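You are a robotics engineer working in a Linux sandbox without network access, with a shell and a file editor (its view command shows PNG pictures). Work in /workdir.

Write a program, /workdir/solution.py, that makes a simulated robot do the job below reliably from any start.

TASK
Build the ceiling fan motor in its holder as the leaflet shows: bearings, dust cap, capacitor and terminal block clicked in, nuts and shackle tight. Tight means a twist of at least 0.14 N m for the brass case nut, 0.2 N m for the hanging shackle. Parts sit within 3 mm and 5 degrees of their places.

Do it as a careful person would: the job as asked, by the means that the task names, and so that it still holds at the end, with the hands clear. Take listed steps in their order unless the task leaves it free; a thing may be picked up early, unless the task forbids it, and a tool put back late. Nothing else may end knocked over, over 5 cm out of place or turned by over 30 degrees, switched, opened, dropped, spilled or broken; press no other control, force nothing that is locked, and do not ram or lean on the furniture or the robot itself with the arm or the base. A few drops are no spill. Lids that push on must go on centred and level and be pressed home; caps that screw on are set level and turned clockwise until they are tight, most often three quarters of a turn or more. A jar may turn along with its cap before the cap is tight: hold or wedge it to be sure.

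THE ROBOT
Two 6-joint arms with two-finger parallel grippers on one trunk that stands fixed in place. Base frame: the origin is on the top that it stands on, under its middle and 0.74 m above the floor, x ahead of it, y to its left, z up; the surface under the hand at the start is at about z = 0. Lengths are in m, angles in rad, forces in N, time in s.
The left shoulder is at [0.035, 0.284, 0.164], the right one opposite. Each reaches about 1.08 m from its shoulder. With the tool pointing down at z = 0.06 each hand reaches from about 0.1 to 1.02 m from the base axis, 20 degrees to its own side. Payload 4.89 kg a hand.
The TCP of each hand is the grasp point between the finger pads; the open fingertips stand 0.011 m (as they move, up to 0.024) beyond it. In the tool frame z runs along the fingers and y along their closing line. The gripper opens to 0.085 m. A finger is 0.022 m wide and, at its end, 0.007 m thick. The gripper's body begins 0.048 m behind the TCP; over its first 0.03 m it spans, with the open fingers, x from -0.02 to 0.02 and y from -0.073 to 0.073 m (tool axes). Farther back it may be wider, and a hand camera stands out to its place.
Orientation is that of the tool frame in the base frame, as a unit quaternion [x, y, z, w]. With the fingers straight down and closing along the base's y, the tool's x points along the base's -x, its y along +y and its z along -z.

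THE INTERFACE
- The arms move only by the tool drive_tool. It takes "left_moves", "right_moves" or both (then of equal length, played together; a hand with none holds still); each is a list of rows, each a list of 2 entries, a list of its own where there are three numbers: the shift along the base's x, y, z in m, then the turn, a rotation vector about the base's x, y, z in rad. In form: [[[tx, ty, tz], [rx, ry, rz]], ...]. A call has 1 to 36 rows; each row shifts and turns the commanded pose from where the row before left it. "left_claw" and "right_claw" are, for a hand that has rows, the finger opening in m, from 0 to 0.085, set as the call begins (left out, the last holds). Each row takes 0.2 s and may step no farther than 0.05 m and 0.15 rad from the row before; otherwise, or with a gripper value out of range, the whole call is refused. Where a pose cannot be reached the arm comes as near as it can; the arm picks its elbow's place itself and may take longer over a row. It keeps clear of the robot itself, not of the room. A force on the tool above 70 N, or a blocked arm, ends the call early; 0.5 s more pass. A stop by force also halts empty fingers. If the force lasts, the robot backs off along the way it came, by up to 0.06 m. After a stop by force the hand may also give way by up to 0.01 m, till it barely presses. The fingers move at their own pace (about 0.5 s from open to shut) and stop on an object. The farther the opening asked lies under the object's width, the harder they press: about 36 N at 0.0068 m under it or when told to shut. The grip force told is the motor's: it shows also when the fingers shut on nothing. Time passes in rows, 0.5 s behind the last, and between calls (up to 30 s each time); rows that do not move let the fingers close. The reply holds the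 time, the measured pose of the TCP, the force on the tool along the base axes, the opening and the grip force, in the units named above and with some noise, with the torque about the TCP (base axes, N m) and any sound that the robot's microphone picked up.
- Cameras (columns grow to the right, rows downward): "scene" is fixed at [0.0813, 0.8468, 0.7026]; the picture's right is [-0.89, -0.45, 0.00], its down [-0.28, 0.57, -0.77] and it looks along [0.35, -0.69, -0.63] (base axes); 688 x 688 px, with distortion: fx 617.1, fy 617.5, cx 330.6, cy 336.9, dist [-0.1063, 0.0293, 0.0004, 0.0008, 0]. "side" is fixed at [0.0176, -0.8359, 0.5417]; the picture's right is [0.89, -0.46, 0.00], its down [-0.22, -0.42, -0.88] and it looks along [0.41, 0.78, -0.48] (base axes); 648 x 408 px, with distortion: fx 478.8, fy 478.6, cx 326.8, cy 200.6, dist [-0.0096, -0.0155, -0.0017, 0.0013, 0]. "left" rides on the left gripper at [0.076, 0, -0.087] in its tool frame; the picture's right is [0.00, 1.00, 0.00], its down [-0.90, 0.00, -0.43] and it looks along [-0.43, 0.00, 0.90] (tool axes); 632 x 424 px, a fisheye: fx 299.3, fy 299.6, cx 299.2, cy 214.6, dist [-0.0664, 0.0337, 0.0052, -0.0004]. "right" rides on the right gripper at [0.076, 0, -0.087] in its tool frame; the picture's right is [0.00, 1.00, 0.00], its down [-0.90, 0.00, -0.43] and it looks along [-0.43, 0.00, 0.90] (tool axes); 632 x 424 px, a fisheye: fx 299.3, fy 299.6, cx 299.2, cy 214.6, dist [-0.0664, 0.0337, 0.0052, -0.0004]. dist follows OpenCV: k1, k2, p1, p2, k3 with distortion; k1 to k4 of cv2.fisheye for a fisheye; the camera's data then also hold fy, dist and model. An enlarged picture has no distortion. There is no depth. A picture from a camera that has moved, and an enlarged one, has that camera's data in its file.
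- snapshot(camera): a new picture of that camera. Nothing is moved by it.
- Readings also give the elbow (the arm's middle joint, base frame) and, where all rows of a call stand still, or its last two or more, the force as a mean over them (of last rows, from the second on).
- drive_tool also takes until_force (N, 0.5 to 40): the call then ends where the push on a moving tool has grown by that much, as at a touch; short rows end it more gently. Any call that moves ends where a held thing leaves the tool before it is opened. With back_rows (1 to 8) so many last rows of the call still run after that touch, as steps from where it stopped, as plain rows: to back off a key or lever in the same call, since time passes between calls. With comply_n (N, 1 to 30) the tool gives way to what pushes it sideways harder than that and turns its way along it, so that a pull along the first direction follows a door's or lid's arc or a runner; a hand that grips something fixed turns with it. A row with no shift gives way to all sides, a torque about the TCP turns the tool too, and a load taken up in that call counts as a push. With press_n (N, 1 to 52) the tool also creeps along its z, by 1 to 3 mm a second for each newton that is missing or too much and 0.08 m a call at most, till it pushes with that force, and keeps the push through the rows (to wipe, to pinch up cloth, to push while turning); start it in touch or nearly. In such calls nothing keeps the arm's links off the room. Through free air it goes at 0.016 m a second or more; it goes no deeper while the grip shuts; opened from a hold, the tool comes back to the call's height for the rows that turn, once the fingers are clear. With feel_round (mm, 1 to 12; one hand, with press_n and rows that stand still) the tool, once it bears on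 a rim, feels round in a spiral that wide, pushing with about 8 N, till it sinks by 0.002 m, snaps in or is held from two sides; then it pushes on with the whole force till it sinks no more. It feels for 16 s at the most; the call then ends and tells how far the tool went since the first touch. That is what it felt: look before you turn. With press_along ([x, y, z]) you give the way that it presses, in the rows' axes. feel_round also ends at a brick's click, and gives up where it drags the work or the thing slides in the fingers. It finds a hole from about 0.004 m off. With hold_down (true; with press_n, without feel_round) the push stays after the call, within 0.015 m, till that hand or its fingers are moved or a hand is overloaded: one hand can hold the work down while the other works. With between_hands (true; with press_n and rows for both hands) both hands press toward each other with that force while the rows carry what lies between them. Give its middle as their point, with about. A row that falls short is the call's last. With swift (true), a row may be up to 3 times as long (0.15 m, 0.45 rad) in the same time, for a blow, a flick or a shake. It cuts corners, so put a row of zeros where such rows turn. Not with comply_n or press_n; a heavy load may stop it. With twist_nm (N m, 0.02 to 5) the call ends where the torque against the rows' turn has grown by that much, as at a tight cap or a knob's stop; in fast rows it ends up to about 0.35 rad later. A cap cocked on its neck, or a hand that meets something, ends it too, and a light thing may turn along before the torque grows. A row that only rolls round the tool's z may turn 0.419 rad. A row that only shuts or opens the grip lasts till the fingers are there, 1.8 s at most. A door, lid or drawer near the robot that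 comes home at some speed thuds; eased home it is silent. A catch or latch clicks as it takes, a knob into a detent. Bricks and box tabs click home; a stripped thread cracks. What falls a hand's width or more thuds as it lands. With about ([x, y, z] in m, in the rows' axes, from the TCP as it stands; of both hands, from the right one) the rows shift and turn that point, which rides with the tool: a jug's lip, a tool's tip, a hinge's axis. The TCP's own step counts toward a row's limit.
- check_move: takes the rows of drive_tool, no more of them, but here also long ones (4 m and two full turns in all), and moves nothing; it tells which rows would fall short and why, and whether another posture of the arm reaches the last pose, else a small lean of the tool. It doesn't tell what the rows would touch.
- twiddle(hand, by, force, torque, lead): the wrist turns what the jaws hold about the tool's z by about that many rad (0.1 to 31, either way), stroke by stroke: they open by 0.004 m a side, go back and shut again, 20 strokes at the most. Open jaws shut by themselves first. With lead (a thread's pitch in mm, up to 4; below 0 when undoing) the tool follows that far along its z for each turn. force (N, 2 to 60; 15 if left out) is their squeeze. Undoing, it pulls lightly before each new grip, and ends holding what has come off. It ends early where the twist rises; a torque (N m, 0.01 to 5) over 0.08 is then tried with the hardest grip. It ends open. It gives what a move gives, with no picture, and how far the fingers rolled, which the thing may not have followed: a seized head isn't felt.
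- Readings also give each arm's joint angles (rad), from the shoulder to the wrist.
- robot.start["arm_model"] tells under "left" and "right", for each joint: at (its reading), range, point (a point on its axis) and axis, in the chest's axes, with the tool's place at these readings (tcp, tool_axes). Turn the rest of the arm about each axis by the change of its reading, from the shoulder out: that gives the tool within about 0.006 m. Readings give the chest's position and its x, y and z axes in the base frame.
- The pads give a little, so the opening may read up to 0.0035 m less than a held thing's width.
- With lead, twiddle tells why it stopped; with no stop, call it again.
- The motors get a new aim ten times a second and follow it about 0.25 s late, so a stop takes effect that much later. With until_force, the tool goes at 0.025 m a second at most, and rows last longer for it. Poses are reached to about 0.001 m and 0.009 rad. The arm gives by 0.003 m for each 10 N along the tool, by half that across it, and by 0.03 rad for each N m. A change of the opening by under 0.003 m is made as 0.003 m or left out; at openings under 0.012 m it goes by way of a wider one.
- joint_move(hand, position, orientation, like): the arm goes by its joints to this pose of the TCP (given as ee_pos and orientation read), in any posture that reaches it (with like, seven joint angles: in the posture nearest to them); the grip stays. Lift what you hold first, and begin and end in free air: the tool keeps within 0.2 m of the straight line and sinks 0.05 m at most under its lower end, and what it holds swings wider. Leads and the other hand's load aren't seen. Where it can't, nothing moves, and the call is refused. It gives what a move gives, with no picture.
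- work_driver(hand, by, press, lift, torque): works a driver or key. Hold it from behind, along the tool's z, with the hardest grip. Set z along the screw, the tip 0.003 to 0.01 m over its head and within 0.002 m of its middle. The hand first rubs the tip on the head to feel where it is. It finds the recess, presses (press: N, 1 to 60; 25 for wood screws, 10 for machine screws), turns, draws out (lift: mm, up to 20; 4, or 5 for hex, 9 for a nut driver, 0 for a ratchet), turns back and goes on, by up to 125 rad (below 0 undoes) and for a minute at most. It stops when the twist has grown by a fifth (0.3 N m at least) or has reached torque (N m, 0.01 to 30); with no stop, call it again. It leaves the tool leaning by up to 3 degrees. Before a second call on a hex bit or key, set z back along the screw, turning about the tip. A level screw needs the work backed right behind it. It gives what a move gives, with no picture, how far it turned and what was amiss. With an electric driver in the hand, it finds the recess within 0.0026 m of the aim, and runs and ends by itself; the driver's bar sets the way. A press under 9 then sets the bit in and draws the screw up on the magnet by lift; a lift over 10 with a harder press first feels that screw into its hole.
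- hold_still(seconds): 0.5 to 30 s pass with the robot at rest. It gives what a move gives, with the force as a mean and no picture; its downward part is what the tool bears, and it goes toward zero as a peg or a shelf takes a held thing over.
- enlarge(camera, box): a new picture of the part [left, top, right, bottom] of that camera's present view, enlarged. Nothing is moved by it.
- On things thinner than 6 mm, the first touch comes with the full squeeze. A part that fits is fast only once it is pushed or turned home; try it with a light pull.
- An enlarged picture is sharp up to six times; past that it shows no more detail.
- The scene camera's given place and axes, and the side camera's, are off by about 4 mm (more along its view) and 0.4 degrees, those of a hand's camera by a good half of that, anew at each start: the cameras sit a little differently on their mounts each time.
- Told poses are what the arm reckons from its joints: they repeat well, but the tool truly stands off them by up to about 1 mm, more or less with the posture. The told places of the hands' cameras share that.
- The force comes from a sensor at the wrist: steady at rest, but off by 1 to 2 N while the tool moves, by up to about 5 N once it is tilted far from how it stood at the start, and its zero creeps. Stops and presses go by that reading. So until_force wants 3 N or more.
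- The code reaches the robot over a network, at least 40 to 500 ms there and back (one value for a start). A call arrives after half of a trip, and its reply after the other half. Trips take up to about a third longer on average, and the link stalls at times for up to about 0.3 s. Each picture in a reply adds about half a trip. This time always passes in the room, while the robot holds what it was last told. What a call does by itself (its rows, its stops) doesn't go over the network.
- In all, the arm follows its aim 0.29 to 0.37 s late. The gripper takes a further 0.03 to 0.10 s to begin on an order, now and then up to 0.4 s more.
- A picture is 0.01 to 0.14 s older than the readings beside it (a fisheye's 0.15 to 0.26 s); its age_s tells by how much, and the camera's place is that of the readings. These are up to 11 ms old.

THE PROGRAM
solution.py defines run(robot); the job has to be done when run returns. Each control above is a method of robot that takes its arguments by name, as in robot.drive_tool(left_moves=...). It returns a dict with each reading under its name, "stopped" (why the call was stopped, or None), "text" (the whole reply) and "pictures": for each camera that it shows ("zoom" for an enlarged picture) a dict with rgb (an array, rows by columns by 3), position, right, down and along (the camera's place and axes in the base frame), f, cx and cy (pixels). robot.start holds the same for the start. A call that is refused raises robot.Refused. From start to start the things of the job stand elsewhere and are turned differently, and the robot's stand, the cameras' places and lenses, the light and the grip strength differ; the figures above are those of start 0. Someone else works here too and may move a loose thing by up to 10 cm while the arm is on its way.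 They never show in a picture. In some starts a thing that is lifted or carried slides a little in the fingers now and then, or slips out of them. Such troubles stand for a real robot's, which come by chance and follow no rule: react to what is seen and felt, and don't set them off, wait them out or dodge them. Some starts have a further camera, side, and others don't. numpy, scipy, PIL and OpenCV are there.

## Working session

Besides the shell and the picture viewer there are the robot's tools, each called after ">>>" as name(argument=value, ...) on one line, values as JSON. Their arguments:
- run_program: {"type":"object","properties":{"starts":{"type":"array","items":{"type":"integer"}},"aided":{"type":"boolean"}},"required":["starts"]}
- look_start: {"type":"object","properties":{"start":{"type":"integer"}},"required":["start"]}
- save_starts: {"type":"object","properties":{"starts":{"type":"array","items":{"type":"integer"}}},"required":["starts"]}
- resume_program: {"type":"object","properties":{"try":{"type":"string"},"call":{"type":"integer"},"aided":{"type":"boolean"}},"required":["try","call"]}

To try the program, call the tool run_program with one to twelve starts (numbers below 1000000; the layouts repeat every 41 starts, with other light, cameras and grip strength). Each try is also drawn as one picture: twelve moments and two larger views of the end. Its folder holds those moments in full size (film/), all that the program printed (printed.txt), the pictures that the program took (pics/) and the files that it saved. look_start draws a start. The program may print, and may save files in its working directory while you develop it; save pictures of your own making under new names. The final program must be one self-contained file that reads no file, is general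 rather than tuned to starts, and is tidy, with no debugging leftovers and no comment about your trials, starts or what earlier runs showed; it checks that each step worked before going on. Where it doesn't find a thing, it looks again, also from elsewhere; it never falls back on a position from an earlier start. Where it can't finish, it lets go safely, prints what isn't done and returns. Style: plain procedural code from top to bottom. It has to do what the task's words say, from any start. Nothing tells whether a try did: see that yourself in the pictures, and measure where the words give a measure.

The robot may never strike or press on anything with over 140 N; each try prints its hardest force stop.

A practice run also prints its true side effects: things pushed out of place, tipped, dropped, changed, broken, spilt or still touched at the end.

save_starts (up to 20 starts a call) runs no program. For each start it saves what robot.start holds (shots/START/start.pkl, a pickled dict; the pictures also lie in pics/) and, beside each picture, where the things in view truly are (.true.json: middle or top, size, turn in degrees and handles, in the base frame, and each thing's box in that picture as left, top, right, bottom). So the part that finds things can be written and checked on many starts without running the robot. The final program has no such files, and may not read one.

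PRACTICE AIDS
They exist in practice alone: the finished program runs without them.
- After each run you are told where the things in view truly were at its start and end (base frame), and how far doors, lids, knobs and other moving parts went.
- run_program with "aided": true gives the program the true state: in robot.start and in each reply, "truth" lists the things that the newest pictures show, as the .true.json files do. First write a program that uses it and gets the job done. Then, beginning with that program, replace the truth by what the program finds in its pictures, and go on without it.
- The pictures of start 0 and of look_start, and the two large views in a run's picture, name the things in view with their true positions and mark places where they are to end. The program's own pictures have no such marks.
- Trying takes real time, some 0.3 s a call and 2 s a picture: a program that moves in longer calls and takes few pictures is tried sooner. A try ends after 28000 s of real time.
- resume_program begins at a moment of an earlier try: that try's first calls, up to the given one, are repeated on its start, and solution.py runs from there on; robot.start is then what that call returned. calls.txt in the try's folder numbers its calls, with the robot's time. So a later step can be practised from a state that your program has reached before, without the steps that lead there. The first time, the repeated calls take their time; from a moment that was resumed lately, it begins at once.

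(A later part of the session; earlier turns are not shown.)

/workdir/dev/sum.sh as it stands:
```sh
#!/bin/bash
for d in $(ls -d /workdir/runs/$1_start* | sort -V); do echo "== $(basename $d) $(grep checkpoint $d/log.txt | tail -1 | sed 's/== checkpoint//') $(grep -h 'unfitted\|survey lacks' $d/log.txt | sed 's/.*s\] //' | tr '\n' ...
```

```bash
cd /workdir; for s in 12 9; do echo == $s; grep -n "EXP\|twiddle" runs/049_start$s/log.txt | sed 's/^[0-9]*:\[[0-9]* [0-9]*s\] //' | sed 's/EXP //; s/after //' | awk '{ if ($2=="tool") { printf "%s:%d(%s)%s ", $3, $5*100, $7, ($NF=="yaw" ? "" : "y" $NF) } else print "\n" substr($0,1,420) }' ; done
```

```text
== 12

rolled 33.5 -0.02 None 19.6

rolled 33.8 0.0 None 19.6

rolled 34.1 0.0 None 19.6

rolled 34.39 0.01 None 19.6

rolled 34.69 -0.01 None 19.6

rolled 34.8 0.01 None 19.6

rolled 35.09 -0.01 None 19.6

rolled 35.39 0.01 None 19.6

rolled 35.69 0.0 None 19.6

rolled 35.98 0.01 None 19.6

rolled 36.1 0.01 None 19.6

rolled 36.4 0.01 None 20.0

rolled 36.7 0.0 None 20.0

rolled 36.99 0.02 None 20.0

rolled 37.3 0.01 None 20.0

rolled 37.6 0.02 None 19.3

rolled 37.9 0.02 None 19.3

rolled 38.21 0.02 None 19.3

rolled 38.51 0.04 None 19.3

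rolled 38.8 0.08 None 19.3

seated yaw 29.0

zero -0.01 yaw 29.0
60.1:9(20.0)y27.0 57.6:10(20.0) 55.4:12(20.0) 53.0:11(20.0)y20.0 50.8:15(20.0) 48.3:13(20.0) 46.4:17(20.0)y16.0 43.9:12(20.0) 41.5:10(20.0) 39.0:10(20.0)y15.0 37.0:7(19.6) 34.6:7(19.6) 32.5:11(19.6)y15.0 30.1:13(19.3) 27.8:14(19.3) 25.7:17(19.3)y12.0 23.3:14(19.6) 21.1:17(19.6) 18.8:18(19.6)y7.0 16.6:20(19.6) 14.3:20(19.6) 11.9:19(19.6)y1.0 9.8:20(19.6) 7.5:25(19.6) 5.2:20(19.6)y-4.0 3.0:20(19.6) 0.7:21(20.0) -1.5:20(20.0)y-6.0 -4.0:21(20.0) -6.2:19(20.0) -8.5:15(20.0)y-7.0 -10.8:13(20.0) 
law open zero -0.01

law open zero -0.01
60.1:19(19.6) 57.9:20(20.0)y-8.0 55.5:19(20.0) 53.3:17(20.0) 51.1:17(20.0)y-10.0 48.8:15(20.0) 46.5:14(20.0) 44.0:14(20.0)y-10.0 41.6:6(19.6) 39.5:5(19.6) 37.1:13(19.6)y-10.0 34.9:19(19.3) 32.7:19(19.3) 30.6:24(19.6)y-11.0 28.4:25(19.6) 26.0:23(19.6) 23.8:21(19.6)y-13.0 21.4:20(20.0) 18.9:23(20.0) 16.6:20(20.0)y-14.0 14.3:16(20.0) 12.0:17(20.0) 9.8:13(20.0)y-15.0 7.3:8(19.6) 4.8:2(19.6) 2.7:12(19.6)y-15.0 0.6:19(19.3) -1.6:21(19.3)y-15.0 
usual 0.24150000000000002 yaw 9.0

zero 0.03 yaw 9.0
179.9:6(19.6)y10.0 177.7:13(19.6) 175.4:19(19.3) 173.2:22(19.3)y9.0 170.9:24(19.6) 168.7:26(19.6) 166.4:27(19.6)y6.0 164.3:25(19.6) 161.9:23(19.6) 159.7:24(20.0)y4.0 157.4:24(20.0) 155.2:22(20.0) 152.7:22(20.0)y3.0 150.5:20(20.0) 148.1:17(20.0) 145.8:15(20.0)y2.0 143.4:11(19.6) 141.2:10(19.6) 138.9:15(19.6)y2.0 136.6:21(19.3) 134.5:27(19.3) 132.4:31(19.6)y1.0 130.1:31(19.6) 127.7:28(19.6)y-1.0 == 9

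rolled 34.4 0.05 None 19.5

rolled 34.71 0.03 None 20.0

rolled 35.0 0.02 None 20.0

rolled 35.3 0.01 None 20.0

rolled 35.6 0.03 None 20.0

rolled 35.9 0.03 None 20.0

rolled 36.21 0.03 None 20.0

rolled 36.51 0.02 None 20.0

rolled 36.81 0.02 None 20.0

rolled 37.11 0.04 None 20.0

rolled 37.41 0.05 None 20.0

rolled 37.71 0.04 None 20.0

rolled 38.01 0.04 None 20.0

rolled 38.31 0.06 None 20.0

seated yaw 34.0

zero 0.02 yaw 34.0
18.8:7(19.2)y33.0 16.2:7(19.2) 14.4:7(19.2) 11.7:8(19.2)y27.0 9.6:7(19.2) 7.1:6(19.2) 4.9:8(19.2)y20.0 2.8:10(19.2) 0.3:8(19.2) -2.1:9(19.2)y13.0 -4.1:9(19.2) -6.4:12(19.2) -8.9:11(19.2)y7.0 -11.0:14(19.2) -13.4:14(19.5) -15.5:16(19.5)y2.0 -17.9:14(19.5) -20.0:16(19.5) -22.4:17(19.5)y-3.0 -24.7:16(19.5) -27.1:15(19.5) -29.4:17(19.5)y-6.0 -31.5:17(20.0) -33.9:14(20.0) -36.4:15(20.0)y-8.0 -38.4:14(20.0) -40.9:14(20.0) -43.2:13(20.0)y-8.0 -45.3:13(19.5) -47.6:13(19.5) -50.1:12(19.5)y-8.0 -52.2:15(19.2) -54.3:15(19.2) -56.6:18(19.5)y-9.0 -58.9:20(19.5) -61.3:17(19.5) -63.6:17(20.0)y-8.0 
law open zero 0.03

law open zero 0.02
19.0:12(20.0) 16.6:11(20.0) 14.3:11(19.5)y-8.0 11.8:10(19.5) 9.6:13(19.5) 7.3:14(19.2)y-8.0 5.0:15(19.5) 2.9:19(19.5) 0.5:26(19.5)y-8.0 -1.8:18(20.0) -4.2:18(20.0) -6.3:16(20.0)y-9.0 -8.8:15(20.0) -11.0:15(20.0) -13.3:15(20.0)y-10.0 -15.5:13(20.0) -17.9:11(19.5) -20.1:10(19.5)y-9.0 -22.5:12(19.5) -24.6:14(19.2) -26.9:15(19.5)y-9.0 -29.2:20(19.5) -31.6:18(19.5)y-10.0 
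usual 0.3 yaw -25.0

zero 0.02 yaw -25.0
-179.4:14(20.0)y-25.0 177.9:15(19.5) 175.9:12(19.5) 173.5:13(19.5)y-25.0 171.2:18(19.2) 168.9:19(19.2) 166.7:21(19.5)y-26.0 164.3:23(19.5) 162.1:22(19.5) 159.7:20(19.5)y-28.0 157.4:20(20.0) 155.4:18(20.0) 153.1:18(20.0)y-29.0 150.9:20(20.0) 148.3:17(20.0) 146.0:15(20.0)y-29.0 143.6:13(19.5) 141.4:11(19.5) 139.1:11(19.5)y-29.0 136.8:15(19.2) 134.5:18(19.2) 132.4:20(19.5)y-30.0 130.1:23(19.5) 127.8:21(19.5)y-31.0 
rolled 33.08 0.0 None 20.0

rolled 33.38 0.07 None 19.5

seated yaw 129.0

zero 0.03 yaw 129.0

   twiddle {'hand': 'right', 'by': 0.9, 'force': 60, 'torque': 0.2} -> ['fingers rolled: 0.908', 'strokes: 1'] [275.3, -32.3, 94.2] F [0.9, -0.2, -0.2] M [0.06, 0.15, 0.04] w 0.0295

twiddled 0.2 yaw 77.0

zero 0.02 yaw 77.0

   twiddle {'hand': 'right', 'by': 0.9, 'force': 60, 'torque': 0.3} -> ['fingers rolled: 0.908', 'strokes: 1'] [276.1, -33.5, 94.2] F [0.9, 0.1, 0.0] M [0.02, 0.13, 0.03] w 0.0293

twiddled 0.3 yaw 26.0

zero 0.02 yaw 26.0
-56.7:4(19.5)y22.0 -58.6:6(19.5) -61.0:5(19.5) -63.5:4(19.5)y15.0 -65.5:3(19.5) -67.7:5(19.5) -70.2:4(19.5)y8.0 -72.3:6(19.5) -74.7:4(19.5) -77.1:4(19.5)y1.0 -79.1:6(19.5) -81.6:4(19.5) -83.7:6(19.5)y-6.0 -86.3:3(19.5) -88.4:5(19.5) -90.9:6(19.5)y-13.0 -92.8:5(19.5) -95.4:5(19.5) -97.9:6(19.5)y-20.0 -99.9:5(19.5) -102.0:5(19.5) -104.5:5(19.5)y-27.0 -106.8:2(19.5) -109.1:5(19.5)y-31.0 
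```

```bash
cd /workdir; grep -n "washer\|TROUBLE\|GAVE\|left the\|thud" runs/049_start12/log.txt | cut -c1-260 | head -60
```

```text
1:[52 124s] things [('case', 0.8, [365.2, -20.1, 37.2]), ('holder', 0, [365.2, -20.1, 19.5]), ('cover', 0.87, [424.2, 207.0, 18.0]), ('canopy', 0.79, [141.2, 116.2, 35.2]), ('stator', 0.55, [462.9, -197.1, 81.7]), ('rotor ring', 0.91, [614.5, 302.0, 9.8]), ('c
86:[209 490s] inspect washer -> washer p067 0.82 [438.9, -308.6, 20.9] moved 1.0 tilt 5.6 true-est [-0.9, -0.4, 0.1]
87:[209 490s] located washer 67 0.82 [438.9, -308.6, 20.9] 5.6
90:[216 512s] hover washer p071 [0.89 0.9 ] here [-0.5, -1.1, -0.0] [0.1, -0.0, -0.1] best [-0.5, -1.1, -0.1]
95:[225 538s] == checkpoint washer_in real 574s cpu 41s
96:[231 544s] sight washer p073 0.85 [0.2, 0.5, 1.3] [-0.2, -0.4, 0.0]
98:[231 544s] == checkpoint washer real 585s cpu 41s
99:[236 559s] inspect washer -> washer p075 0.92 [438.4, -401.4, 21.0] moved 0.4 tilt 0.0 true-est [-0.4, 0.4, -0.0]
100:[236 559s] located washer 75 0.92 [438.4, -401.4, 21.0] 0.0
103:[243 580s] hover washer p079 [0.88 0.88] here [-0.0, 0.0, 0.0] [-0.0, 0.0, 0.0] best [-0.0, 0.0, 0.0]
105:[248 597s]    drive_tool {} -> ['heard: thud', 'stopped in row 36 (right hand): the held thing left the tool; the commanded pose is now the measured one'] [407.2, -62.6, 226.8] F [0.4, -0.3, -0.1] M [0.0, 0.01, 0.03] w 0.0137
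106:[248 597s] TROUBLE the right hand stopped on its way: stopped in row 36 (right hand): the held thing left the tool; the commanded pose is now the measured one
107:[253 611s] found near washer 0.43 [478.3, -295.4, 23.0]
109:[257 616s] inspect washer -> washer p081 0.49 [480.6, -302.3, 11.7] moved 13.5 tilt 33.1 true-est [-42.6, -52.7, 9.3]
110:[257 616s] located washer 81 0.49 [480.6, -302.3, 11.7] 33.1
111:[257 616s] TROUBLE the fingers have no room at the washer
113:[261 621s] inspect washer -> washer p083 0.92 [438.2, -355.2, 21.0] moved 0.1 tilt 0.0 true-est [-0.2, 0.2, 0.0]
114:[261 621s] located washer 83 0.92 [438.2, -355.2, 21.0] 0.0
117:[267 636s] hover washer p087 [0.93 0.93] here [0.2, -0.3, -0.0] [0.0, -0.0, 0.0] best [0.2, -0.3, -0.0]
122:[275 657s] == checkpoint washer_in real 708s cpu 44s
123:[281 663s] sight washer p089 0.81 [-0.6, 0.3, 1.4] [0.2, -0.1, 0.1]
125:[281 663s] == checkpoint washer real 714s cpu 45s
126:[285 673s] inspect washer -> washer p091 0.53 [480.5, -303.1, 18.3] moved 6.7 tilt 37.9 true-est [33.5, 182.1, -11.3]
127:[285 673s] located washer 91 0.53 [480.5, -303.1, 18.3] 37.9
130:[294 700s] hover washer p095 [0.57 0.57] here [0.2, -0.1, -0.0] [-0.0, 0.0, -0.7] best [0.4, -0.3, -0.0]
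132:[300 711s] TROUBLE the fingers missed the washer
134:[306 729s] inspect washer -> washer p096 0.58 [480.7, -303.0, 17.0] moved 1.3 tilt 40.6 true-est [33.3, 182.0, -10.0]
135:[306 729s] located washer 96 0.58 [480.7, -303.0, 17.0] 40.6
136:[306 729s] TROUBLE the fingers have no room at the washer
138:[310 737s] inspect washer -> washer p098 0.45 [481.2, -302.4, 19.7] moved 2.8 tilt 33.0 true-est [32.8, 181.4, -12.7]
139:[310 737s] located washer 98 0.45 [481.2, -302.4, 19.7] 33.0
140:[310 737s] TROUBLE the fingers have no room at the washer
142:[328 776s] things [('canopy', 0.78, [140.8, 116.1, 35.3]), ('carrier plate', 0.81, [323.6, 384.5, 14.0]), ('blue bearing', 0.93, [168.1, -89.2, 5.6]), ('dust cap', 0.9, [600.4, -334.1, 5.9]), ('washer', 0.42, [481.7, -299.6, 23.0]), ('sleeve', 0.81, [288.0
143:[332 800s] inspect washer -> washer p108 0.49 [481.3, -302.5, 11.5] moved 11.9 tilt 31.7 true-est [32.7, 181.5, -4.5]
144:[332 800s] located washer 108 0.49 [481.3, -302.5, 11.5] 31.7
145:[332 800s] TROUBLE the fingers have no room at the washer
147:[336 809s] inspect washer -> washer p110 0.58 [481.0, -302.6, 10.1] moved 1.4 tilt 39.2 true-est [33.0, 181.6, -3.1]
148:[336 809s] located washer 110 0.58 [481.0, -302.6, 10.1] 39.2
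149:[336 809s] TROUBLE the fingers have no room at the washer
151:[336 809s] GAVE UP washer the fingers have no room at the washer
171:[377 907s] sight stud in washer p122 0.88 [-0.3, 0.8, 0.1] [0.0, 0.0, 0.1]
285:[600 1322s] sight stud in washer p138 0.77 [2.3, 0.9, 0.1] [-0.0, 0.0, -0.0]
372:[745 1632s] sight stud in washer p154 0.24 [2.1, -2.6, -0.0] [-0.0, -0.0, 0.0]
373:[745 1632s] TROUBLE the stud in washer cannot be made out
378:[753 1642s] sight stud in washer p158 0.25 [2.1, -2.7, 0.0] [0.0, -0.0, -0.1]
379:[753 1642s] TROUBLE the stud in washer cannot be made out
384:[761 1653s] sight stud in washer p162 0.23 [1.6, -2.0, -0.0] [-0.0, -0.0, -0.0]
385:[761 1653s] TROUBLE the stud in washer cannot be made out
387:[779 1692s] things [('canopy', 0.79, [140.7, 116.2, 35.3]), ('carrier plate', 0.82, [323.7, 384.6, 14.0]), ('blue bearing', 0.93, [167.8, -89.8, 5.6]), ('dust cap', 0.89, [600.4, -334.1, 5.8]), ('washer', 0.45, [479.8, -298.8, 23.0]), ('sleeve', 0.82, [287
391:[787 1722s] sight stud in washer p174 0.22 [1.8, -1.9, -0.0] [-0.0, -0.0, -0.0]
392:[787 1722s] TROUBLE the stud in washer cannot be made out
397:[795 1733s] sight stud in washer p178 0.23 [1.9, -2.5, 0.0] [-0.0, 0.0, -0.0]
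398:[795 1733s] TROUBLE the stud in washer cannot be made out
400:[795 1733s] GAVE UP nut the stud in washer cannot be made out
401:[795 1733s] unfitted ['washer', 'nut']
```

```bash
cd /workdir; for s in 11 17; do echo; echo == $s; grep -m1 gripped runs/049_start$s/log.txt; grep -n "EXP\|twiddle" runs/049_start$s/log.txt | grep -v "EXP rolled\|open zero" | sed 's/^[0-9]*:\[[0-9]* [0-9]*s\] //' | sed 's/EXP //; s/after //' | awk '{ if ($2=="tool") { printf "%d%s ", $5*100, ($NF=="yaw" ? "" : "(y" $NF ")") } else printf "\n%s ", substr($0,1,420) }' ; done; echo; grep -m1 gripped runs/049_start9/log.txt;  grep -m1 gripped runs/049_start12/log.txt; for d in runs/048_start*; do grep -m1 gripped $d/log.txt | awk '{printf "%s ", $10}'; done
```

```text
== 11
[65 188s] gripped [-0.5, -0.4, -0.4] width 31.9 32.0 35.6 [-0.1 -0.4  1.3]

seated yaw 127.0 
zero 0.0 yaw 127.0 7(y127.0) 5 6 9(y127.0) 9 10 9(y122.0) 11 14 13(y116.0) 15 16 15(y111.0) 17 17 17(y105.0) 23 19 17(y100.0) 16 17 15(y99.0) 15 14 12(y98.0) 12 11 7(y98.0) 9 13 20(y97.0) 17 20 17(y95.0) 12 7 4(y95.0) 10 16 16(y95.0) 19 20 19(y93.0) 19 16 16(y92.0) 16 14 14(y91.0) 12 7 4(y91.0) 12 16 17(y91.0) 19 21 20(y89.0) 19 18(y89.0) 
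usual 0.3 yaw 134.0 
zero 0.01 yaw 134.0 9(y135.0) 14 18 21(y134.0) 23 20 22(y132.0) 19 17 16(y131.0) 16 14 12(y131.0) 7 7 13(y131.0) 16 25 21(y130.0) 18 22 16(y129.0) 17 18(y129.0) 
seated yaw -33.0 
zero 0.02 yaw -33.0 
   twiddle {'hand': 'right', 'by': 0.9, 'force': 60, 'torque': 0.2} -> ['fingers rolled: 0.0', 'strokes: 2', 'stopped: the twist at the wrist rose to the torque asked for'] [327.8, -81.2, 93.9] F [0.8, -1.1, 0.7] M [0.16, 0.08, 0.02] w 0.0291 
twiddled 0.2 yaw -44.0 
zero 0.03 yaw -44.0 
   twiddle {'hand': 'right', 'by': 0.9, 'force': 60, 'torque': 0.3} -> ['fingers rolled: 0.122', 'strokes: 2', 'stopped: the twist at the wrist rose to the torque asked for'] [327.6, -81.2, 94.0] F [0.8, -1.1, 0.0] M [0.15, 0.07, 0.02] w 0.0291 
twiddled 0.3 yaw -51.0 
zero 0.01 yaw -51.0 13(y-51.0) 9 7 12(y-51.0) 14 19 18(y-52.0) 21 16 20(y-53.0) 18 19 16(y-54.0) 15 12 12(y-55.0) 9 7 11(y-55.0) 17 19 22(y-56.0) 17 19(y-57.0) 
== 17
[64 171s] gripped [-0.1, 0.4, 0.3] width 31.9 32.0 33.2 [0.2 0.4 0.6]

seated yaw -125.0 
zero 0.05 yaw -125.0 6(y-127.0) 7 7 6(y-134.0) 5 8 4(y-141.0) 4 6 6(y-148.0) 3 6 5(y-155.0) 6 6 5(y-162.0) 8 4 6(y-168.0) 4 4 8(y-175.0) 6 7 5(y178.0) 6 5 4(y171.0) 6 6 7(y165.0) 7 6 5(y158.0) 5 5 5(y151.0) 6 7 6(y143.0) 4 7 7(y137.0) 5 4 6(y130.0) 6 5 4(y123.0) 5 7 5(y116.0) 7 6 6(y109.0) 7 6 7(y102.0) 7 5(y97.0) 
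usual 0.22523809523809527 yaw 0.0 
zero 0.04 yaw 0.0 21(y0.0) 20 21 20(y-1.0) 19 18 14(y-1.0) 12 14 18(y-2.0) 22 27 27(y-3.0) 28 27 24(y-4.0) 22 23 21(y-5.0) 20 18 13(y-5.0) 11 16(y-5.0) 
seated yaw -143.0 
zero 0.06 yaw -143.0 
   twiddle {'hand': 'right', 'by': 0.9, 'force': 60, 'torque': 0.2} -> ['fingers rolled: 0.908', 'strokes: 1'] [326.4, -34.5, 93.5] F [0.7, 0.7, -0.8] M [-0.05, 0.16, 0.04] w 0.0296 
twiddled 0.2 yaw 165.0 
zero 0.06 yaw 165.0 
   twiddle {'hand': 'right', 'by': 0.9, 'force': 60, 'torque': 0.3} -> ['fingers rolled: 0.908', 'strokes: 1'] [327.3, -34.9, 94.2] F [0.9, 0.4, -0.9] M [-0.01, 0.16, 0.06] w 0.0292 
twiddled 0.3 yaw 114.0 
zero 0.06 yaw 114.0 7(y111.0) 8 8 9(y104.0) 6 7 8(y97.0) 8 7 7(y90.0) 7 8 7(y84.0) 8 9 8(y77.0) 9 7 9(y70.0) 8 7 7(y63.0) 7 10(y58.0) 
[60 170s] gripped [-0.1, 0.5, -0.2] width 31.2 32.0 28.2 [-0.5 -1.   0.9]
[61 170s] gripped [0.3, 0.5, 0.3] width 31.7 32.0 43.7 [-0.9 -0.3 -0.6]
36.2 39.8 35.7 32.1 36.4 33.4 37.1 27.6 29.4 34.6 41.8 27.6 
```

View /workdir/runs/049_start12/film.png

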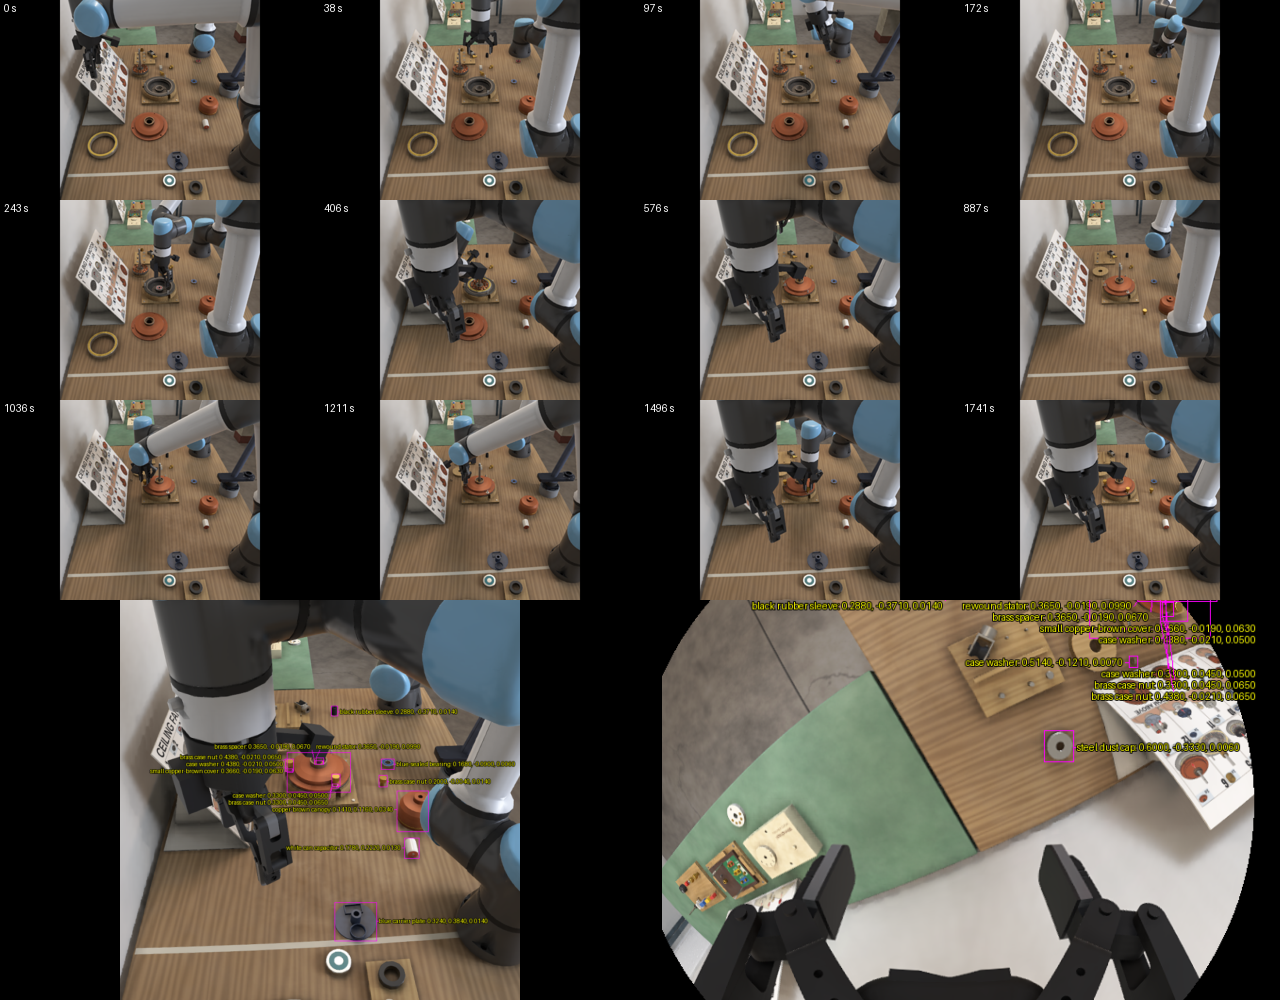

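```bash
cd /workdir; ls dev/e2*.py dev/e3*.py; ls -d runs/037* runs/038*; for d in runs/037* runs/038*; do echo == $d; tail -n +1 $d/log.txt | grep -v "   drive_tool" | tail -40 | cut -c1-190; done | head -120
```

```text
dev/e2.py
dev/e20.py
dev/e21.py
dev/e3.py
dev/e30.py
dev/e31.py
dev/e32.py
dev/e33.py
runs/037_start0
runs/037_start2
runs/038_start0
== runs/037_start0
[50 138s] == checkpoint survey real 154s cpu 28s
[56 175s] hover washer p025 [0.84 0.84] here [-0.2, 0.6, 0.1] [0.1, 0.0, 0.1] best [-0.2, 0.6, 0.1]
[59 183s] gripped [0.2, 0.6, -0.2] width 15.6 16.0 17.1 [0.  0.6 0.6]
[65 196s] == checkpoint dropped real 197s cpu 28s
[67 201s] found near washer 0.88 [605.4, -290.8, 0.8]
[71 209s] TRY 0 0.0003 0 (0.0175, 0.0135) True 0.91 [605.4, -291.0, 1.0] 0.0
[75 222s] touch -0.5 [-0.1, -0.3, -0.5] [-0.1  0.4  0.9]
[76 224s] ready [-0.1, -0.3, -0.5] [0.  0.2 0.7]
[77 226s] closed 17.5 17.2 0.0 [-0.1, -0.3, -0.5] [0.  0.4 0.8]
[78 227s] closed 13.5 13.3 0.0 [0.1, 0.1, 1.2] [-0.7  0.   5.4]
[81 230s] lifted p030 13.3 0.2
[85 237s] found near washer 0.89 [605.8, -288.0, 0.8]
[89 245s] TRY 0 0 6 (0.0175, 0.0135) True 0.91 [605.8, -288.4, 1.0] 0.0
[93 258s] touch -0.7 [-0.3, 0.1, -0.7] [0.1 0.2 1.1]
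[93 258s] ready [-0.3, 0.1, -0.7] [0.1 0.2 1.1]
[94 260s] closed 17.5 17.9 0.0 [0.2, -0.1, -0.6] [-1.3  0.2  5.4]
[95 262s] closed 13.5 13.7 0.0 [0.7, -0.4, 1.3] [ 0.4 -0.1  0.9]
[98 265s] lifted p035 13.7 0.0
[102 272s] found near washer 0.89 [606.4, -289.2, 0.8]
[106 280s] TRY 0 0 0 (0.0175, 0.0135) True 0.91 [606.3, -289.5, 1.0] 0.0
[110 293s] touch -0.6 [0.0, -0.2, -0.6] [-0.3  0.2  0.7]
[110 293s] ready [0.0, -0.2, -0.6] [-0.3  0.2  0.7]
[111 295s] closed 17.5 16.8 0.1 [0.0, -0.2, -0.5] [-0.4  0.5  0.4]
[112 297s] closed 13.5 13.7 0.4 [0.6, -0.6, 1.0] [-1.1  0.2  4.2]
[115 300s] lifted p040 13.7 0.0
[119 307s] found near washer 0.88 [606.6, -289.8, 0.8]
[123 315s] TRY 0 -0.001 0 (0.0175, 0.0135, 0) True 0.91 [606.4, -290.1, 1.0] 0.0
[127 327s] touch -0.6 [-0.1, -0.1, -0.6] [0.2 0.5 1. ]
[128 329s] ready [-0.1, -0.1, -0.7] [-0.4  0.3  3.3]
[129 331s] closed 17.5 17.5 0.4 [-0.1, 0.2, -0.6] [-0.5  1.3  3.8]
[130 333s] closed 13.5 12.9 0.0 [0.1, -0.1, 1.3] [-0.2  0.1  1.4]
[131 335s] closed 0 0.0 28.2 [0.1, -0.1, 1.3] [-0.2  0.3  0.5]
[135 339s] lifted p045 0.0 28.2
== runs/037_start2
[50 138s] == checkpoint survey real 158s cpu 27s
[56 174s] hover washer p025 [0.84 0.84] here [-0.5, 0.6, 0.1] [0.1, -0.0, -0.0] best [-0.5, 0.6, 0.1]
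[59 182s] gripped [-0.2, 0.1, 0.1] width 16.0 16.0 20.1 [ 0.1 -0.7  0.1]
[65 196s] == checkpoint dropped real 200s cpu 28s
[67 200s] found near washer 0.91 [440.6, -484.7, 0.8]
[71 207s] TRY 30 0.0003 0 (0.0175, 0.0135) True 0.93 [440.8, -484.9, 0.6] 4.4
[75 218s] touch -0.6 [-0.5, -0.3, -0.6] [0.  0.3 0. ]
[76 219s] ready [-0.5, -0.3, -0.6] [ 0.4  0.4 -0.5]
[77 221s] closed 17.5 16.8 0.1 [-0.5, -0.3, -0.5] [ 0.2  0.3 -0.2]
[78 223s] closed 13.5 13.9 0.1 [-0.4, -0.3, -0.3] [-0.3 -0.3  0.7]
[81 226s] lifted p030 13.9 0.1
[85 233s] found near washer 0.91 [440.4, -485.0, 0.8]
[89 239s] TRY 30 0 6 (0.0175, 0.0135) True 0.93 [440.5, -485.0, 1.0] 0.0
[93 250s] touch -0.4 [0.3, -0.2, -0.4] [0.5 1.6 0.4]
[93 250s] ready [0.3, -0.2, -0.4] [0.5 1.6 0.4]
[94 252s] closed 17.5 16.8 0.1 [0.4, -0.2, -0.4] [-0.7  1.7  6.1]
[95 254s] closed 13.5 13.3 2.7 [0.8, -0.3, -0.3] [0.2 1.6 6.1]
[98 257s] lifted p035 14.8 0.0
[100 264s] shaken 14.8 0.1
[105 277s] found near washer 0.9 [439.5, -485.6, 0.7]
[109 284s] TRY 15 0 0 (0.0175, 0.0135) True 0.93 [439.6, -485.4, 0.9] 4.4
[114 296s] touch -0.3 [-0.4, 0.7, -0.3] [0.2 0.4 0.2]
[114 296s] ready [-0.4, 0.7, -0.3] [0.2 0.4 0.2]
[115 298s] closed 17.5 17.2 0.2 [-0.3, 0.8, -0.2] [0.1 0.  0.3]
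[116 299s] closed 13.5 13.6 1.2 [0.1, 0.7, 0.3] [0.3 0.9 2.9]
[119 302s] lifted p040 13.3 0.0
[123 310s] found near washer 0.91 [439.3, -484.5, 0.8]
[127 316s] TRY 50 0 0 (0.0175, 0.0135) True 0.93 [439.2, -484.7, 1.0] 0.0
[131 328s] touch -0.2 [0.0, -0.5, -0.2] [1.3 1.7 0.3]
[131 328s] ready [0.0, -0.5, -0.2] [1.3 1.7 0.3]
[132 329s] closed 17.5 17.2 0.1 [0.0, -0.5, -0.2] [0.6 1.8 0. ]
[133 331s] closed 13.5 13.3 0.1 [0.0, -0.5, -0.1] [0.9 1.6 0. ]
[136 334s] lifted p045 13.3 0.1
== runs/038_start0
[67 201s] found near washer 0.86 [605.2, -290.8, 0.8]
[71 209s] TRY 0 0 25 (0.0175, 0.0143) True 0.83 [605.3, -290.8, 1.4] 5.2
[75 223s] ready [-0.1, -0.3, -1.0] [-7.2  0.3 25.1]
[76 226s] closed 17.5 16.0 3.7 [0.4, -0.0, -0.4] [-6.6  1.7 25.3]
[77 228s] closed 14.3 15.6 35.8 [1.1, -0.3, -0.6] [-4.2 -1.5 26.2]
[81 232s] lifted p030 14.0 0.1
[85 240s] found near washer 0.87 [605.7, -291.6, 0.8]
[89 248s] TRY 0 0 45 (0.0175, 0.0135) True 0.84 [606.1, -291.7, 1.0] 0.0
[93 261s] ready [0.5, 0.6, -0.5] [-13.8   0.6  44.8]
[94 263s] closed 17.5 16.8 2.8 [1.8, -0.5, -0.4] [ 0.2 -0.2  0.3]
[95 264s] closed 13.5 14.0 0.0 [2.4, -0.3, 1.1] [-0.2 -0.4  1.8]
[98 267s] lifted p035 14.0 0.1
[102 274s] found near washer 0.86 [606.1, -289.2, 0.8]
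[106 282s] TRY 0 0 25 (0,) True 0.84 [606.0, -289.3, 1.0] 0.0
[111 298s] ready [0.3, 0.9, -1.0] [-7.6  0.  25.4]
[112 300s] closed 0 15.2 34.9 [1.4, 0.5, -0.7] [-3.9 -0.7 24.1]
[116 304s] lifted p040 0.0 28.5
[120 312s] found near washer 0.87 [606.7, -283.8, 0.8]
[124 320s] TRY 0 0 10 (0,) True 0.84 [606.8, -284.0, 1.0] 0.0
[128 333s] ready [0.1, -0.1, -0.7] [-3.4  0.  10.7]
[129 336s] closed 0 14.8 35.4 [0.8, 0.1, -0.7] [-3.1  0.4 11. ]
[133 340s] lifted p045 0.0 28.4
[137 347s] found near washer 0.87 [607.7, -288.0, 0.8]
[141 355s] TRY 0 0 0 (0,) True 0.8 [607.6, -288.0, 1.0] 0.0
[144 366s] ready [-0.2, 0.1, -0.7] [-0.2  0.1  1. ]
[145 368s] closed 0 14.4 36.0 [-0.1, 0.1, -0.4] [0.2 0.4 1.7]
[149 372s] lifted p050 0.0 28.8
[153 379s] found near washer 0.86 [607.3, -294.5, 0.8]
[157 387s] TRY 8 0 25 (0.0175, 0.0135) True 0.79 [607.2, -294.8, 1.0] 0.0
[161 400s] ready [0.0, 0.3, 0.8] [-8.8 -0.1 24.1]
[162 403s] closed 17.5 16.8 3.3 [0.6, 0.1, 1.0] [-9.8  0.  26.6]
[163 405s] closed 13.5 11.3 10.4 [1.3, 0.6, 1.1] [-6.   1.4 25.5]
[167 409s] lifted p055 13.7 0.0
[171 416s] found near washer 0.86 [607.1, -294.4, 0.8]
[175 424s] TRY 0 4 15 (0.0175, 0.0135) True 0.82 [606.9, -294.4, 1.0] 0.0
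[179 438s] ready [0.5, 0.6, -0.0] [-3.4  2.3 15.3]
[180 440s] closed 17.5 17.9 1.3 [0.3, 1.6, 0.2] [-3.3  3.6 15. ]
[181 442s] closed 13.5 14.8 2.4 [0.7, 2.6, 0.1] [-2.7  6.1 14.6]
[184 445s] lifted p060 14.0 0.1
```

```bash
cd /workdir; d=$(ls -d runs/038* | head -1); awk '/======== dev hooks/{f=1} f' $d/solution.py | tail -60; grep -n "washer\|tray\|RAIL\|BENCH_SIDES\|LEAFLET" src/20_shapes.py src/35_find.py | cut -c1-220
```

```text
DEV = dict(n=0, calls=0, t0=time.time(), pics=[])
def log(*a):
    with open('log.txt', 'a') as f: print(f"[{DEV['calls']} {W['reading'].get('clock',0):.0f}s]", *a, file=f)
def mm(v): return (np.asarray(v) * 1000).round(1).tolist()
def deg(v): return np.degrees(v).round(1).tolist()
_call, _photo = call, photo
def call(name, **a):
    DEV['calls'] += 1
    r = _call(name, **a)
    DEV['last'] = r
    if r.get('stopped') and 'as much as was asked' not in r['stopped'] or name in ('twiddle',) or any(k in a for k in ('press_n',)) or 'thud' in r['text'] or 'sound' in r['text'] or 'heard' in r['text']:
        h = 'left' if 'left_moves' in a or a.get('hand') == 'left' else 'right'
        log('  ', name, {k: v for k, v in a.items() if 'moves' not in k}, '->', [l[:170] for l in r['text'].split('\n') if not l.startswith(('left_', 'right_', 'chest', 'clock', 'left joints', 'right joints'))],
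            mm(r[h + '_ee_pos']), 'F', r[h + '_ft_force'], 'M', r[h + '_torque'], 'w', r[h + '_width'])
    if 'truth' in r:
        for t in r['truth']: DEV.setdefault('truth', {})[t['name']] = t
    return r
def photo(hand, point, size):
    aim = W['aim'][hand]; pic = _photo(hand, point, size); open('track.txt', 'a').write(f"{DEV['n'] + 1} {hand} {mm(tool(hand)[:3, 3] - aim[:3, 3])} {mm(rotvec(tool(hand)[:3, :3] @ aim[:3, :3].T))}\n"); DEV['n'] += 1; pic['name'] = n = f"p{DEV['n']:03d}"
    cv2.imwrite(n + '.jpg', pic['rgb'][:, :, ::-1], [cv2.IMWRITE_JPEG_QUALITY, 97])
    pickle.dump(dict({k: v for k, v in pic.items() if k not in ('rgb', 'layers')}, tool=tool(hand), width=opening(hand), bench=dict(W['bench']), call=DEV['calls']), open(n + '.pkl', 'wb'))
    return pic
def checkpoint(name):
    if DEV.get('nocheck'): return
    pickle.dump(dict(W={k: v for k, v in W.items() if k not in ('robot', 'shapes', 'reading')}, calls=DEV['calls'], n=DEV['n'], clock=W['reading']['clock'], ee=W['reading']['right_ee_pos']), open(f"state_{DEV['calls']:04d}_{name}.pkl", 'wb'))
    log('== checkpoint', name, f"real {time.time()-DEV['t0']:.0f}s cpu {time.process_time():.0f}s")
def restore(robot, f=None):
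    if f is None:
        for f in sorted(glob.glob('/workdir/runs/*_start' + os.getcwd().split('_start')[-1] + '/state_*.pkl'))[::-1]:
            s = pickle.load(open(f, 'rb'))
            if abs(s.get('clock', -9) - robot.start['clock']) < 2.5 and norm(np.array(s['ee']) - robot.start['right_ee_pos']) < 0.002: break
        else: raise SystemExit('no checkpoint at clock %s' % robot.start['clock'])
    s = pickle.load(open(f, 'rb')); W.clear(); W.update(s['W'], robot=robot, reading=robot.start, shapes=build_shapes()); DEV.update(calls=s['calls'], n=s['n'])
    W['pictured'] = {}; W.setdefault('heard', False); W.setdefault('misread', {'right': [np.array([-.0008, .0006, -.0002])], 'left': [np.array([.0007, .0001, .0002])]})
def run(robot):
  try:
    restore(robot); hand = 'right'
    thing = min(known('washer'), key=lambda t: t['T'][2, 3]); spot = middle_of(thing) * (1, 1, 0)
    for lean, roll_, press, claws in [(0, 0, 25, (.0175, .0143)), (0, 0, 45, (.0175, .0135)), (0, 0, 25, (0,)), (0, 0, 10, (0,)), (0, 0, 0, (0,)), (8, 0, 25, (.0175, .0135)), (0, 4, 15, (.0175, .0135))]:
        look_near(thing, spot); thing = min(known('washer'), key=lambda t: norm(middle_of(t) - spot))
        ok = inspect(thing); log('TRY', lean, roll_, press, claws, ok, round(thing['score'], 2), mm(middle_of(thing)), deg(tilt_of(thing['T'])))
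        R = downward(np.pi, np.radians(lean)) @ rot([np.radians(roll_), 0, 0]); c = middle_of(thing) * (1, 1, 0)
        T = frame(c - R @ (0, 0, finger_reach(0.016)), R)
        travel(hand, shifted(T, 0.02 * UP), claw=0.022, wait=2)
        glide(hand, shifted(T, 0.005 * UP)); settle(hand, shifted(T, 0.005 * UP))
        z = lower(hand, shifted(T, -0.004 * UP), 4, 0.0005) - 0.004
        if press: drive(hand, [], wait=8, press_n=press, press_along=[0, 0, -1])
        log('ready', mm((tool(hand) - T)[:3, 3]), force_on(hand))
        for claw in claws:
            if press: drive(hand, [], claw=claw, wait=5, press_n=press, press_along=[0, 0, -1])
            else: set_fingers(hand, claw)
            log('closed', mm(claw), mm(opening(hand)), grip_force(hand), mm((tool(hand) - T)[:3, 3]), force_on(hand))
        photo(hand, c, 0.02)
        rise(hand, 0.045, wait=2); p = photo(hand, c + 0.045 * UP, 0.02)
        log('lifted', p['name'], mm(opening(hand)), grip_force(hand))
        if opening(hand) > 0.0143 or 0.001 < opening(hand) < 0.004:
            rise(hand, 0.1); rise(hand, -0.1, wait=2); log('shaken', mm(opening(hand)), grip_force(hand))
            lower(hand, T, 4, 0.002)
        set_fingers(hand, 0.024); rise(hand, 0.04)
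  except Exception: log('FATAL', traceback.format_exc())
src/20_shapes.py:82:RAIL, WASHER_PITCH = 3.2, 46
src/20_shapes.py:95:def washer(z):
src/20_shapes.py:113:        'tray': ([brick(-65, 65, -75, 75, 0, 12, 'any'), brick(-0.3, 6.7, -66, 66, 12, 20, 'any')]
src/20_shapes.py:128:        'stud in washer': ([stud(0, 0, 50.5), washer(48.5)], 0.7),
src/20_shapes.py:135:        'washer': ([washer(0)], 1.5),
src/35_find.py:15:         'tray': (None, 40, 20, [(UPRIGHT, 360, 0)]),
src/35_find.py:20:         'washer': ('steel', 5, 12, [(UPRIGHT, 0, 0)]),
src/35_find.py:30:FLAT_TOPPED = ('tray', 'holder', 'stand', 'dust cap', 'red bearing', 'blue bearing')
src/35_find.py:33:BENCH_SIDES = (-0.53, 0.44)
src/35_find.py:34:LEAFLET_FOOT, LEAFLET_TOP, LEAFLET_HALF = 0.165, (0.329, 0.265), 0.215
src/35_find.py:77:        solids.append(W['case']['T'][:3, 3] + [(x, y, z) for x, z in ((LEAFLET_FOOT, 0), LEAFLET_TOP, (WALL, 0))
src/35_find.py:78:                                               for y in (-LEAFLET_HALF, LEAFLET_HALF)])
src/35_find.py:99:        if form_of(thing)['size'] > 0.04 and thing['kind'] not in ('tray', 'holder'):
src/35_find.py:111:    return spot[0] > 0.03 and x < (LEAFLET_FOOT if abs(y) < LEAFLET_HALF - 0.01 else WALL) and BENCH_SIDES[0] < y < BENCH_SIDES[1] + 0.015
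src/35_find.py:160:    if kind == 'tray':
src/35_find.py:161:        return [middle_of(thing) for thing in things if thing['kind'] == 'washer'][:2]
src/35_find.py:163:    if kind == 'washer':
src/35_find.py:164:        spots[:0] = [moved(thing['T'], np.array([RAIL, y, 22]) * MM) for thing in things if thing['kind'] == 'tray'
src/35_find.py:166:    spots.sort(key=lambda spot: spot[1] > (W['case']['T'][1, 3] + BENCH_SIDES[1] if 'case' in W else 1) - 0.012 or any(
src/35_find.py:182:        for z in supports(spot, things)[-(kind == 'washer'):] if small else [0.] + [ON_STAND] * (kind == 'stator'):
src/35_find.py:201:            others = [other for other in chosen + things if 'tray' not in (thing['kind'], other['kind']) and other['kind'] != 'holder']
```

```bash
cd /workdir; grep -n "terminal\|in hand\|slid \|TROUBLE\|gripped\|plan \|70\b" runs/048_start0/log.txt | awk -F'[][ ]' '$2>=740' | cut -c1-230 | head -60
```

```text
422:[740 1874s] in hand p154 0.77 0.76 1 [-0.3, 0.3, -0.0] [-0.3, -0.3, -0.0]
423:[740 1874s]   slid p154 0.77 0.79 1 [-0.7, 0.3, 0.7] [-0.5, -0.1, -0.2]
424:[742 1886s] slid to 93.8 [-0.4 -0.1  1.4]
429:[753 1906s] inspect terminal block -> terminal block p157 0.73 [531.4, -237.4, 8.5] moved 0.7 tilt 0.0 
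430:[753 1906s] located terminal block 157 0.73 [531.4, -237.4, 8.5] 0.0
431:[753 1906s] move terminal block ['right', 0, 0] 1.04 [590.0, -275.0, 0.0]
432:[755 1911s] hover terminal block p159 [0.71 0.71] here [-0.0, 0.1, 0.0] [0.0, -0.0, -0.0] best [-0.0, 0.1, 0.0]
433:[757 1917s] gripped [0.3, -0.3, 0.3] width 16.0 15.4 35.6 [-0.6  0.   0. ]
434:[760 1921s] in hand p160 0.54 0.61 1 [-0.5, 0.0, -0.4] [-0.0, 0.0, 0.0]
435:[760 1921s]   slid p160 0.54 0.62 1 [-1.9, 0.1, 2.4] [-0.3, 1.2, 0.2]
437:[768 1940s] inspect terminal block -> terminal block p161 0.68 [588.6, -274.9, 8.6] moved 1.4 tilt 0.0 
438:[768 1940s] located terminal block 161 0.68 [588.6, -274.9, 8.6] 0.0
439:[768 1940s] plan ['right', 0, -30] 2.18 -0.0
442:[775 1962s] hover terminal block p165 [0.55 0.55] here [-0.2, 0.1, -0.1] [-0.0, 0.0, 0.1] best [-0.2, 0.1, -0.1]
443:[778 1969s] gripped [-0.2, -0.2, 0.1] width 30.0 30.0 35.6 [ 0.5 -0.5  1. ]
444:[782 1981s] in hand p166 0.34 0.42 1 [-0.4, 0.3, -0.2] [-0.0, -0.0, 0.1]
445:[782 1981s]   slid p166 0.34 0.64 1 [2.7, 0.3, 1.8] [0.1, 25.9, 0.5]
446:[782 1981s] TROUBLE the terminal block has slid in the fingers
447:[787 1998s] in hand p167 0.09 0.09 0 [-0.1, -0.1, -0.0] [-0.0, 0.0, 0.0]
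448:[787 1998s]   slid p167 0.09 0.31 0 [-4.8, -0.1, 0.4] [-0.0, -29.3, 0.4]
451:[796 2018s] inspect terminal block -> terminal block p168 0.71 [589.3, -277.5, 8.5] moved 2.9 tilt 0.0 
452:[796 2018s] located terminal block 168 0.71 [589.3, -277.5, 8.5] 0.0
453:[796 2018s] plan ['right', 0, -30] 2.17 -0.0
454:[801 2034s] sight carrier plate p170 0.79 [0.1, -0.2, -0.0] [0.1, 0.1, 0.1]
456:[804 2046s] hover terminal block p172 [0.55 0.55] here [-0.2, -0.0, -0.1] [0.1, 0.0, -0.1] best [-0.2, -0.0, -0.1]
457:[806 2052s] gripped [-0.2, 0.2, -0.5] width 30.0 30.0 35.7 [ 0.4 -0.4  0.3]
458:[810 2064s] in hand p173 0.31 0.44 1 [-0.4, 0.0, -0.3] [0.0, -0.0, -0.0]
459:[810 2064s]   slid p173 0.31 0.65 1 [-0.3, 0.1, 6.3] [0.2, 24.4, 0.0]
460:[810 2064s] TROUBLE the terminal block has slid in the fingers
461:[815 2081s] in hand p174 0.15 0.17 0 [-0.2, -0.2, -0.1] [-0.0, -0.0, -0.0]
462:[815 2081s]   slid p174 0.15 0.29 0 [-4.4, -0.4, -0.0] [-0.0, -28.3, 0.0]
465:[824 2101s] inspect terminal block -> terminal block p175 0.7 [590.2, -284.2, 8.6] moved 6.7 tilt 0.0 
466:[824 2101s] located terminal block 175 0.7 [590.2, -284.2, 8.6] 0.0
467:[824 2101s] plan ['right', 0, -30] 2.17 -0.0
470:[832 2129s] hover terminal block p179 [0.55 0.55] here [-0.1, 0.3, 0.0] [-0.1, -0.0, 0.0] best [-0.1, 0.6, -0.1]
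471:[834 2135s] gripped [0.1, 0.1, 0.4] width 30.0 30.0 35.8 [ 0.7 -0.1  0.6]
472:[838 2147s] in hand p180 0.31 0.44 1 [0.3, 0.4, 0.2] [-0.0, -0.0, 0.0]
473:[838 2147s]   slid p180 0.31 0.65 1 [1.0, 0.5, 6.1] [0.1, 24.7, 0.1]
474:[838 2147s] TROUBLE the terminal block has slid in the fingers
475:[843 2164s] in hand p181 0.12 0.14 0 [-0.1, 0.1, -0.1] [0.0, -0.0, -0.0]
476:[843 2164s]   slid p181 0.12 0.3 0 [-4.2, -0.1, -0.4] [0.1, -28.9, 0.1]
479:[866 2222s] things [('canopy', 0.81, [177.2, 147.0, 35.3]), ('sleeve', 0.87, [301.3, -340.9, 13.4]), ('capacitor', 0.83, [235.3, 272.2, 12.9]), ('terminal block', 0.71, [590.1, -289.7, 8.5]), ('shackle', 0.67, [316.4, -86.9, 1
480:[870 2238s] inspect terminal block -> terminal block p190 0.65 [590.4, -290.2, 8.5] moved 0.6 tilt 0.0 
481:[870 2238s] located terminal block 190 0.65 [590.4, -290.2, 8.5] 0.0
482:[870 2238s] plan ['right', 1, -30] 2.17 -0.0
485:[877 2259s] hover terminal block p194 [0.52 0.52] here [0.0, 0.1, -0.1] [0.1, 0.0, 0.0] best [0.0, 0.1, -0.1]
486:[880 2267s] gripped [0.0, -0.1, 0.5] width 30.0 30.0 35.4 [ 0.7 -0.4  0.8]
487:[884 2279s] in hand p195 0.42 0.43 1 [-0.2, 0.1, -0.1] [0.0, -0.0, -0.0]
488:[884 2279s]   slid p195 0.42 0.64 1 [0.0, 0.3, 6.5] [0.2, 24.3, 0.0]
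489:[884 2279s] TROUBLE the terminal block has slid in the fingers
490:[889 2296s] in hand p196 0.15 0.14 0 [-0.2, 0.0, -0.1] [0.0, -0.0, -0.0]
491:[889 2296s]   slid p196 0.15 0.29 0 [3.2, -0.3, 0.4] [-0.0, 22.5, -0.2]
492:[890 2300s]    drive_tool {} -> ['stops so far: 1, the hardest at 70 N', 'stopped in row 7 (right hand): the force on the tool passed its limit at 70 N (the readings are from after the stop); the commanded pose is now the meas
494:[898 2315s] inspect terminal block -> NOT THERE p197 0.65 [588.4, -288.1, 39.8] moved 0.0 tilt 4.4 
495:[900 2322s] found near terminal block 0.61 [588.4, -259.6, 8.6]
496:[904 2332s] inspect terminal block -> terminal block p200 0.47 [587.9, -259.0, 8.9] moved 0.9 tilt 4.4 
497:[904 2332s] located terminal block 200 0.47 [587.9, -259.0, 8.9] 4.4
498:[904 2332s] plan ['right', 1, -30] 2.16 -0.0
501:[911 2354s] hover terminal block p204 [0.38 0.38] here [0.1, -0.5, -0.0] [0.0, -0.0, 0.2] best [-0.1, 2.8, 0.0]
502:[913 2360s] gripped [0.3, 0.6, -0.1] width 30.0 30.0 35.4 [0.6 0.  0.7]
```

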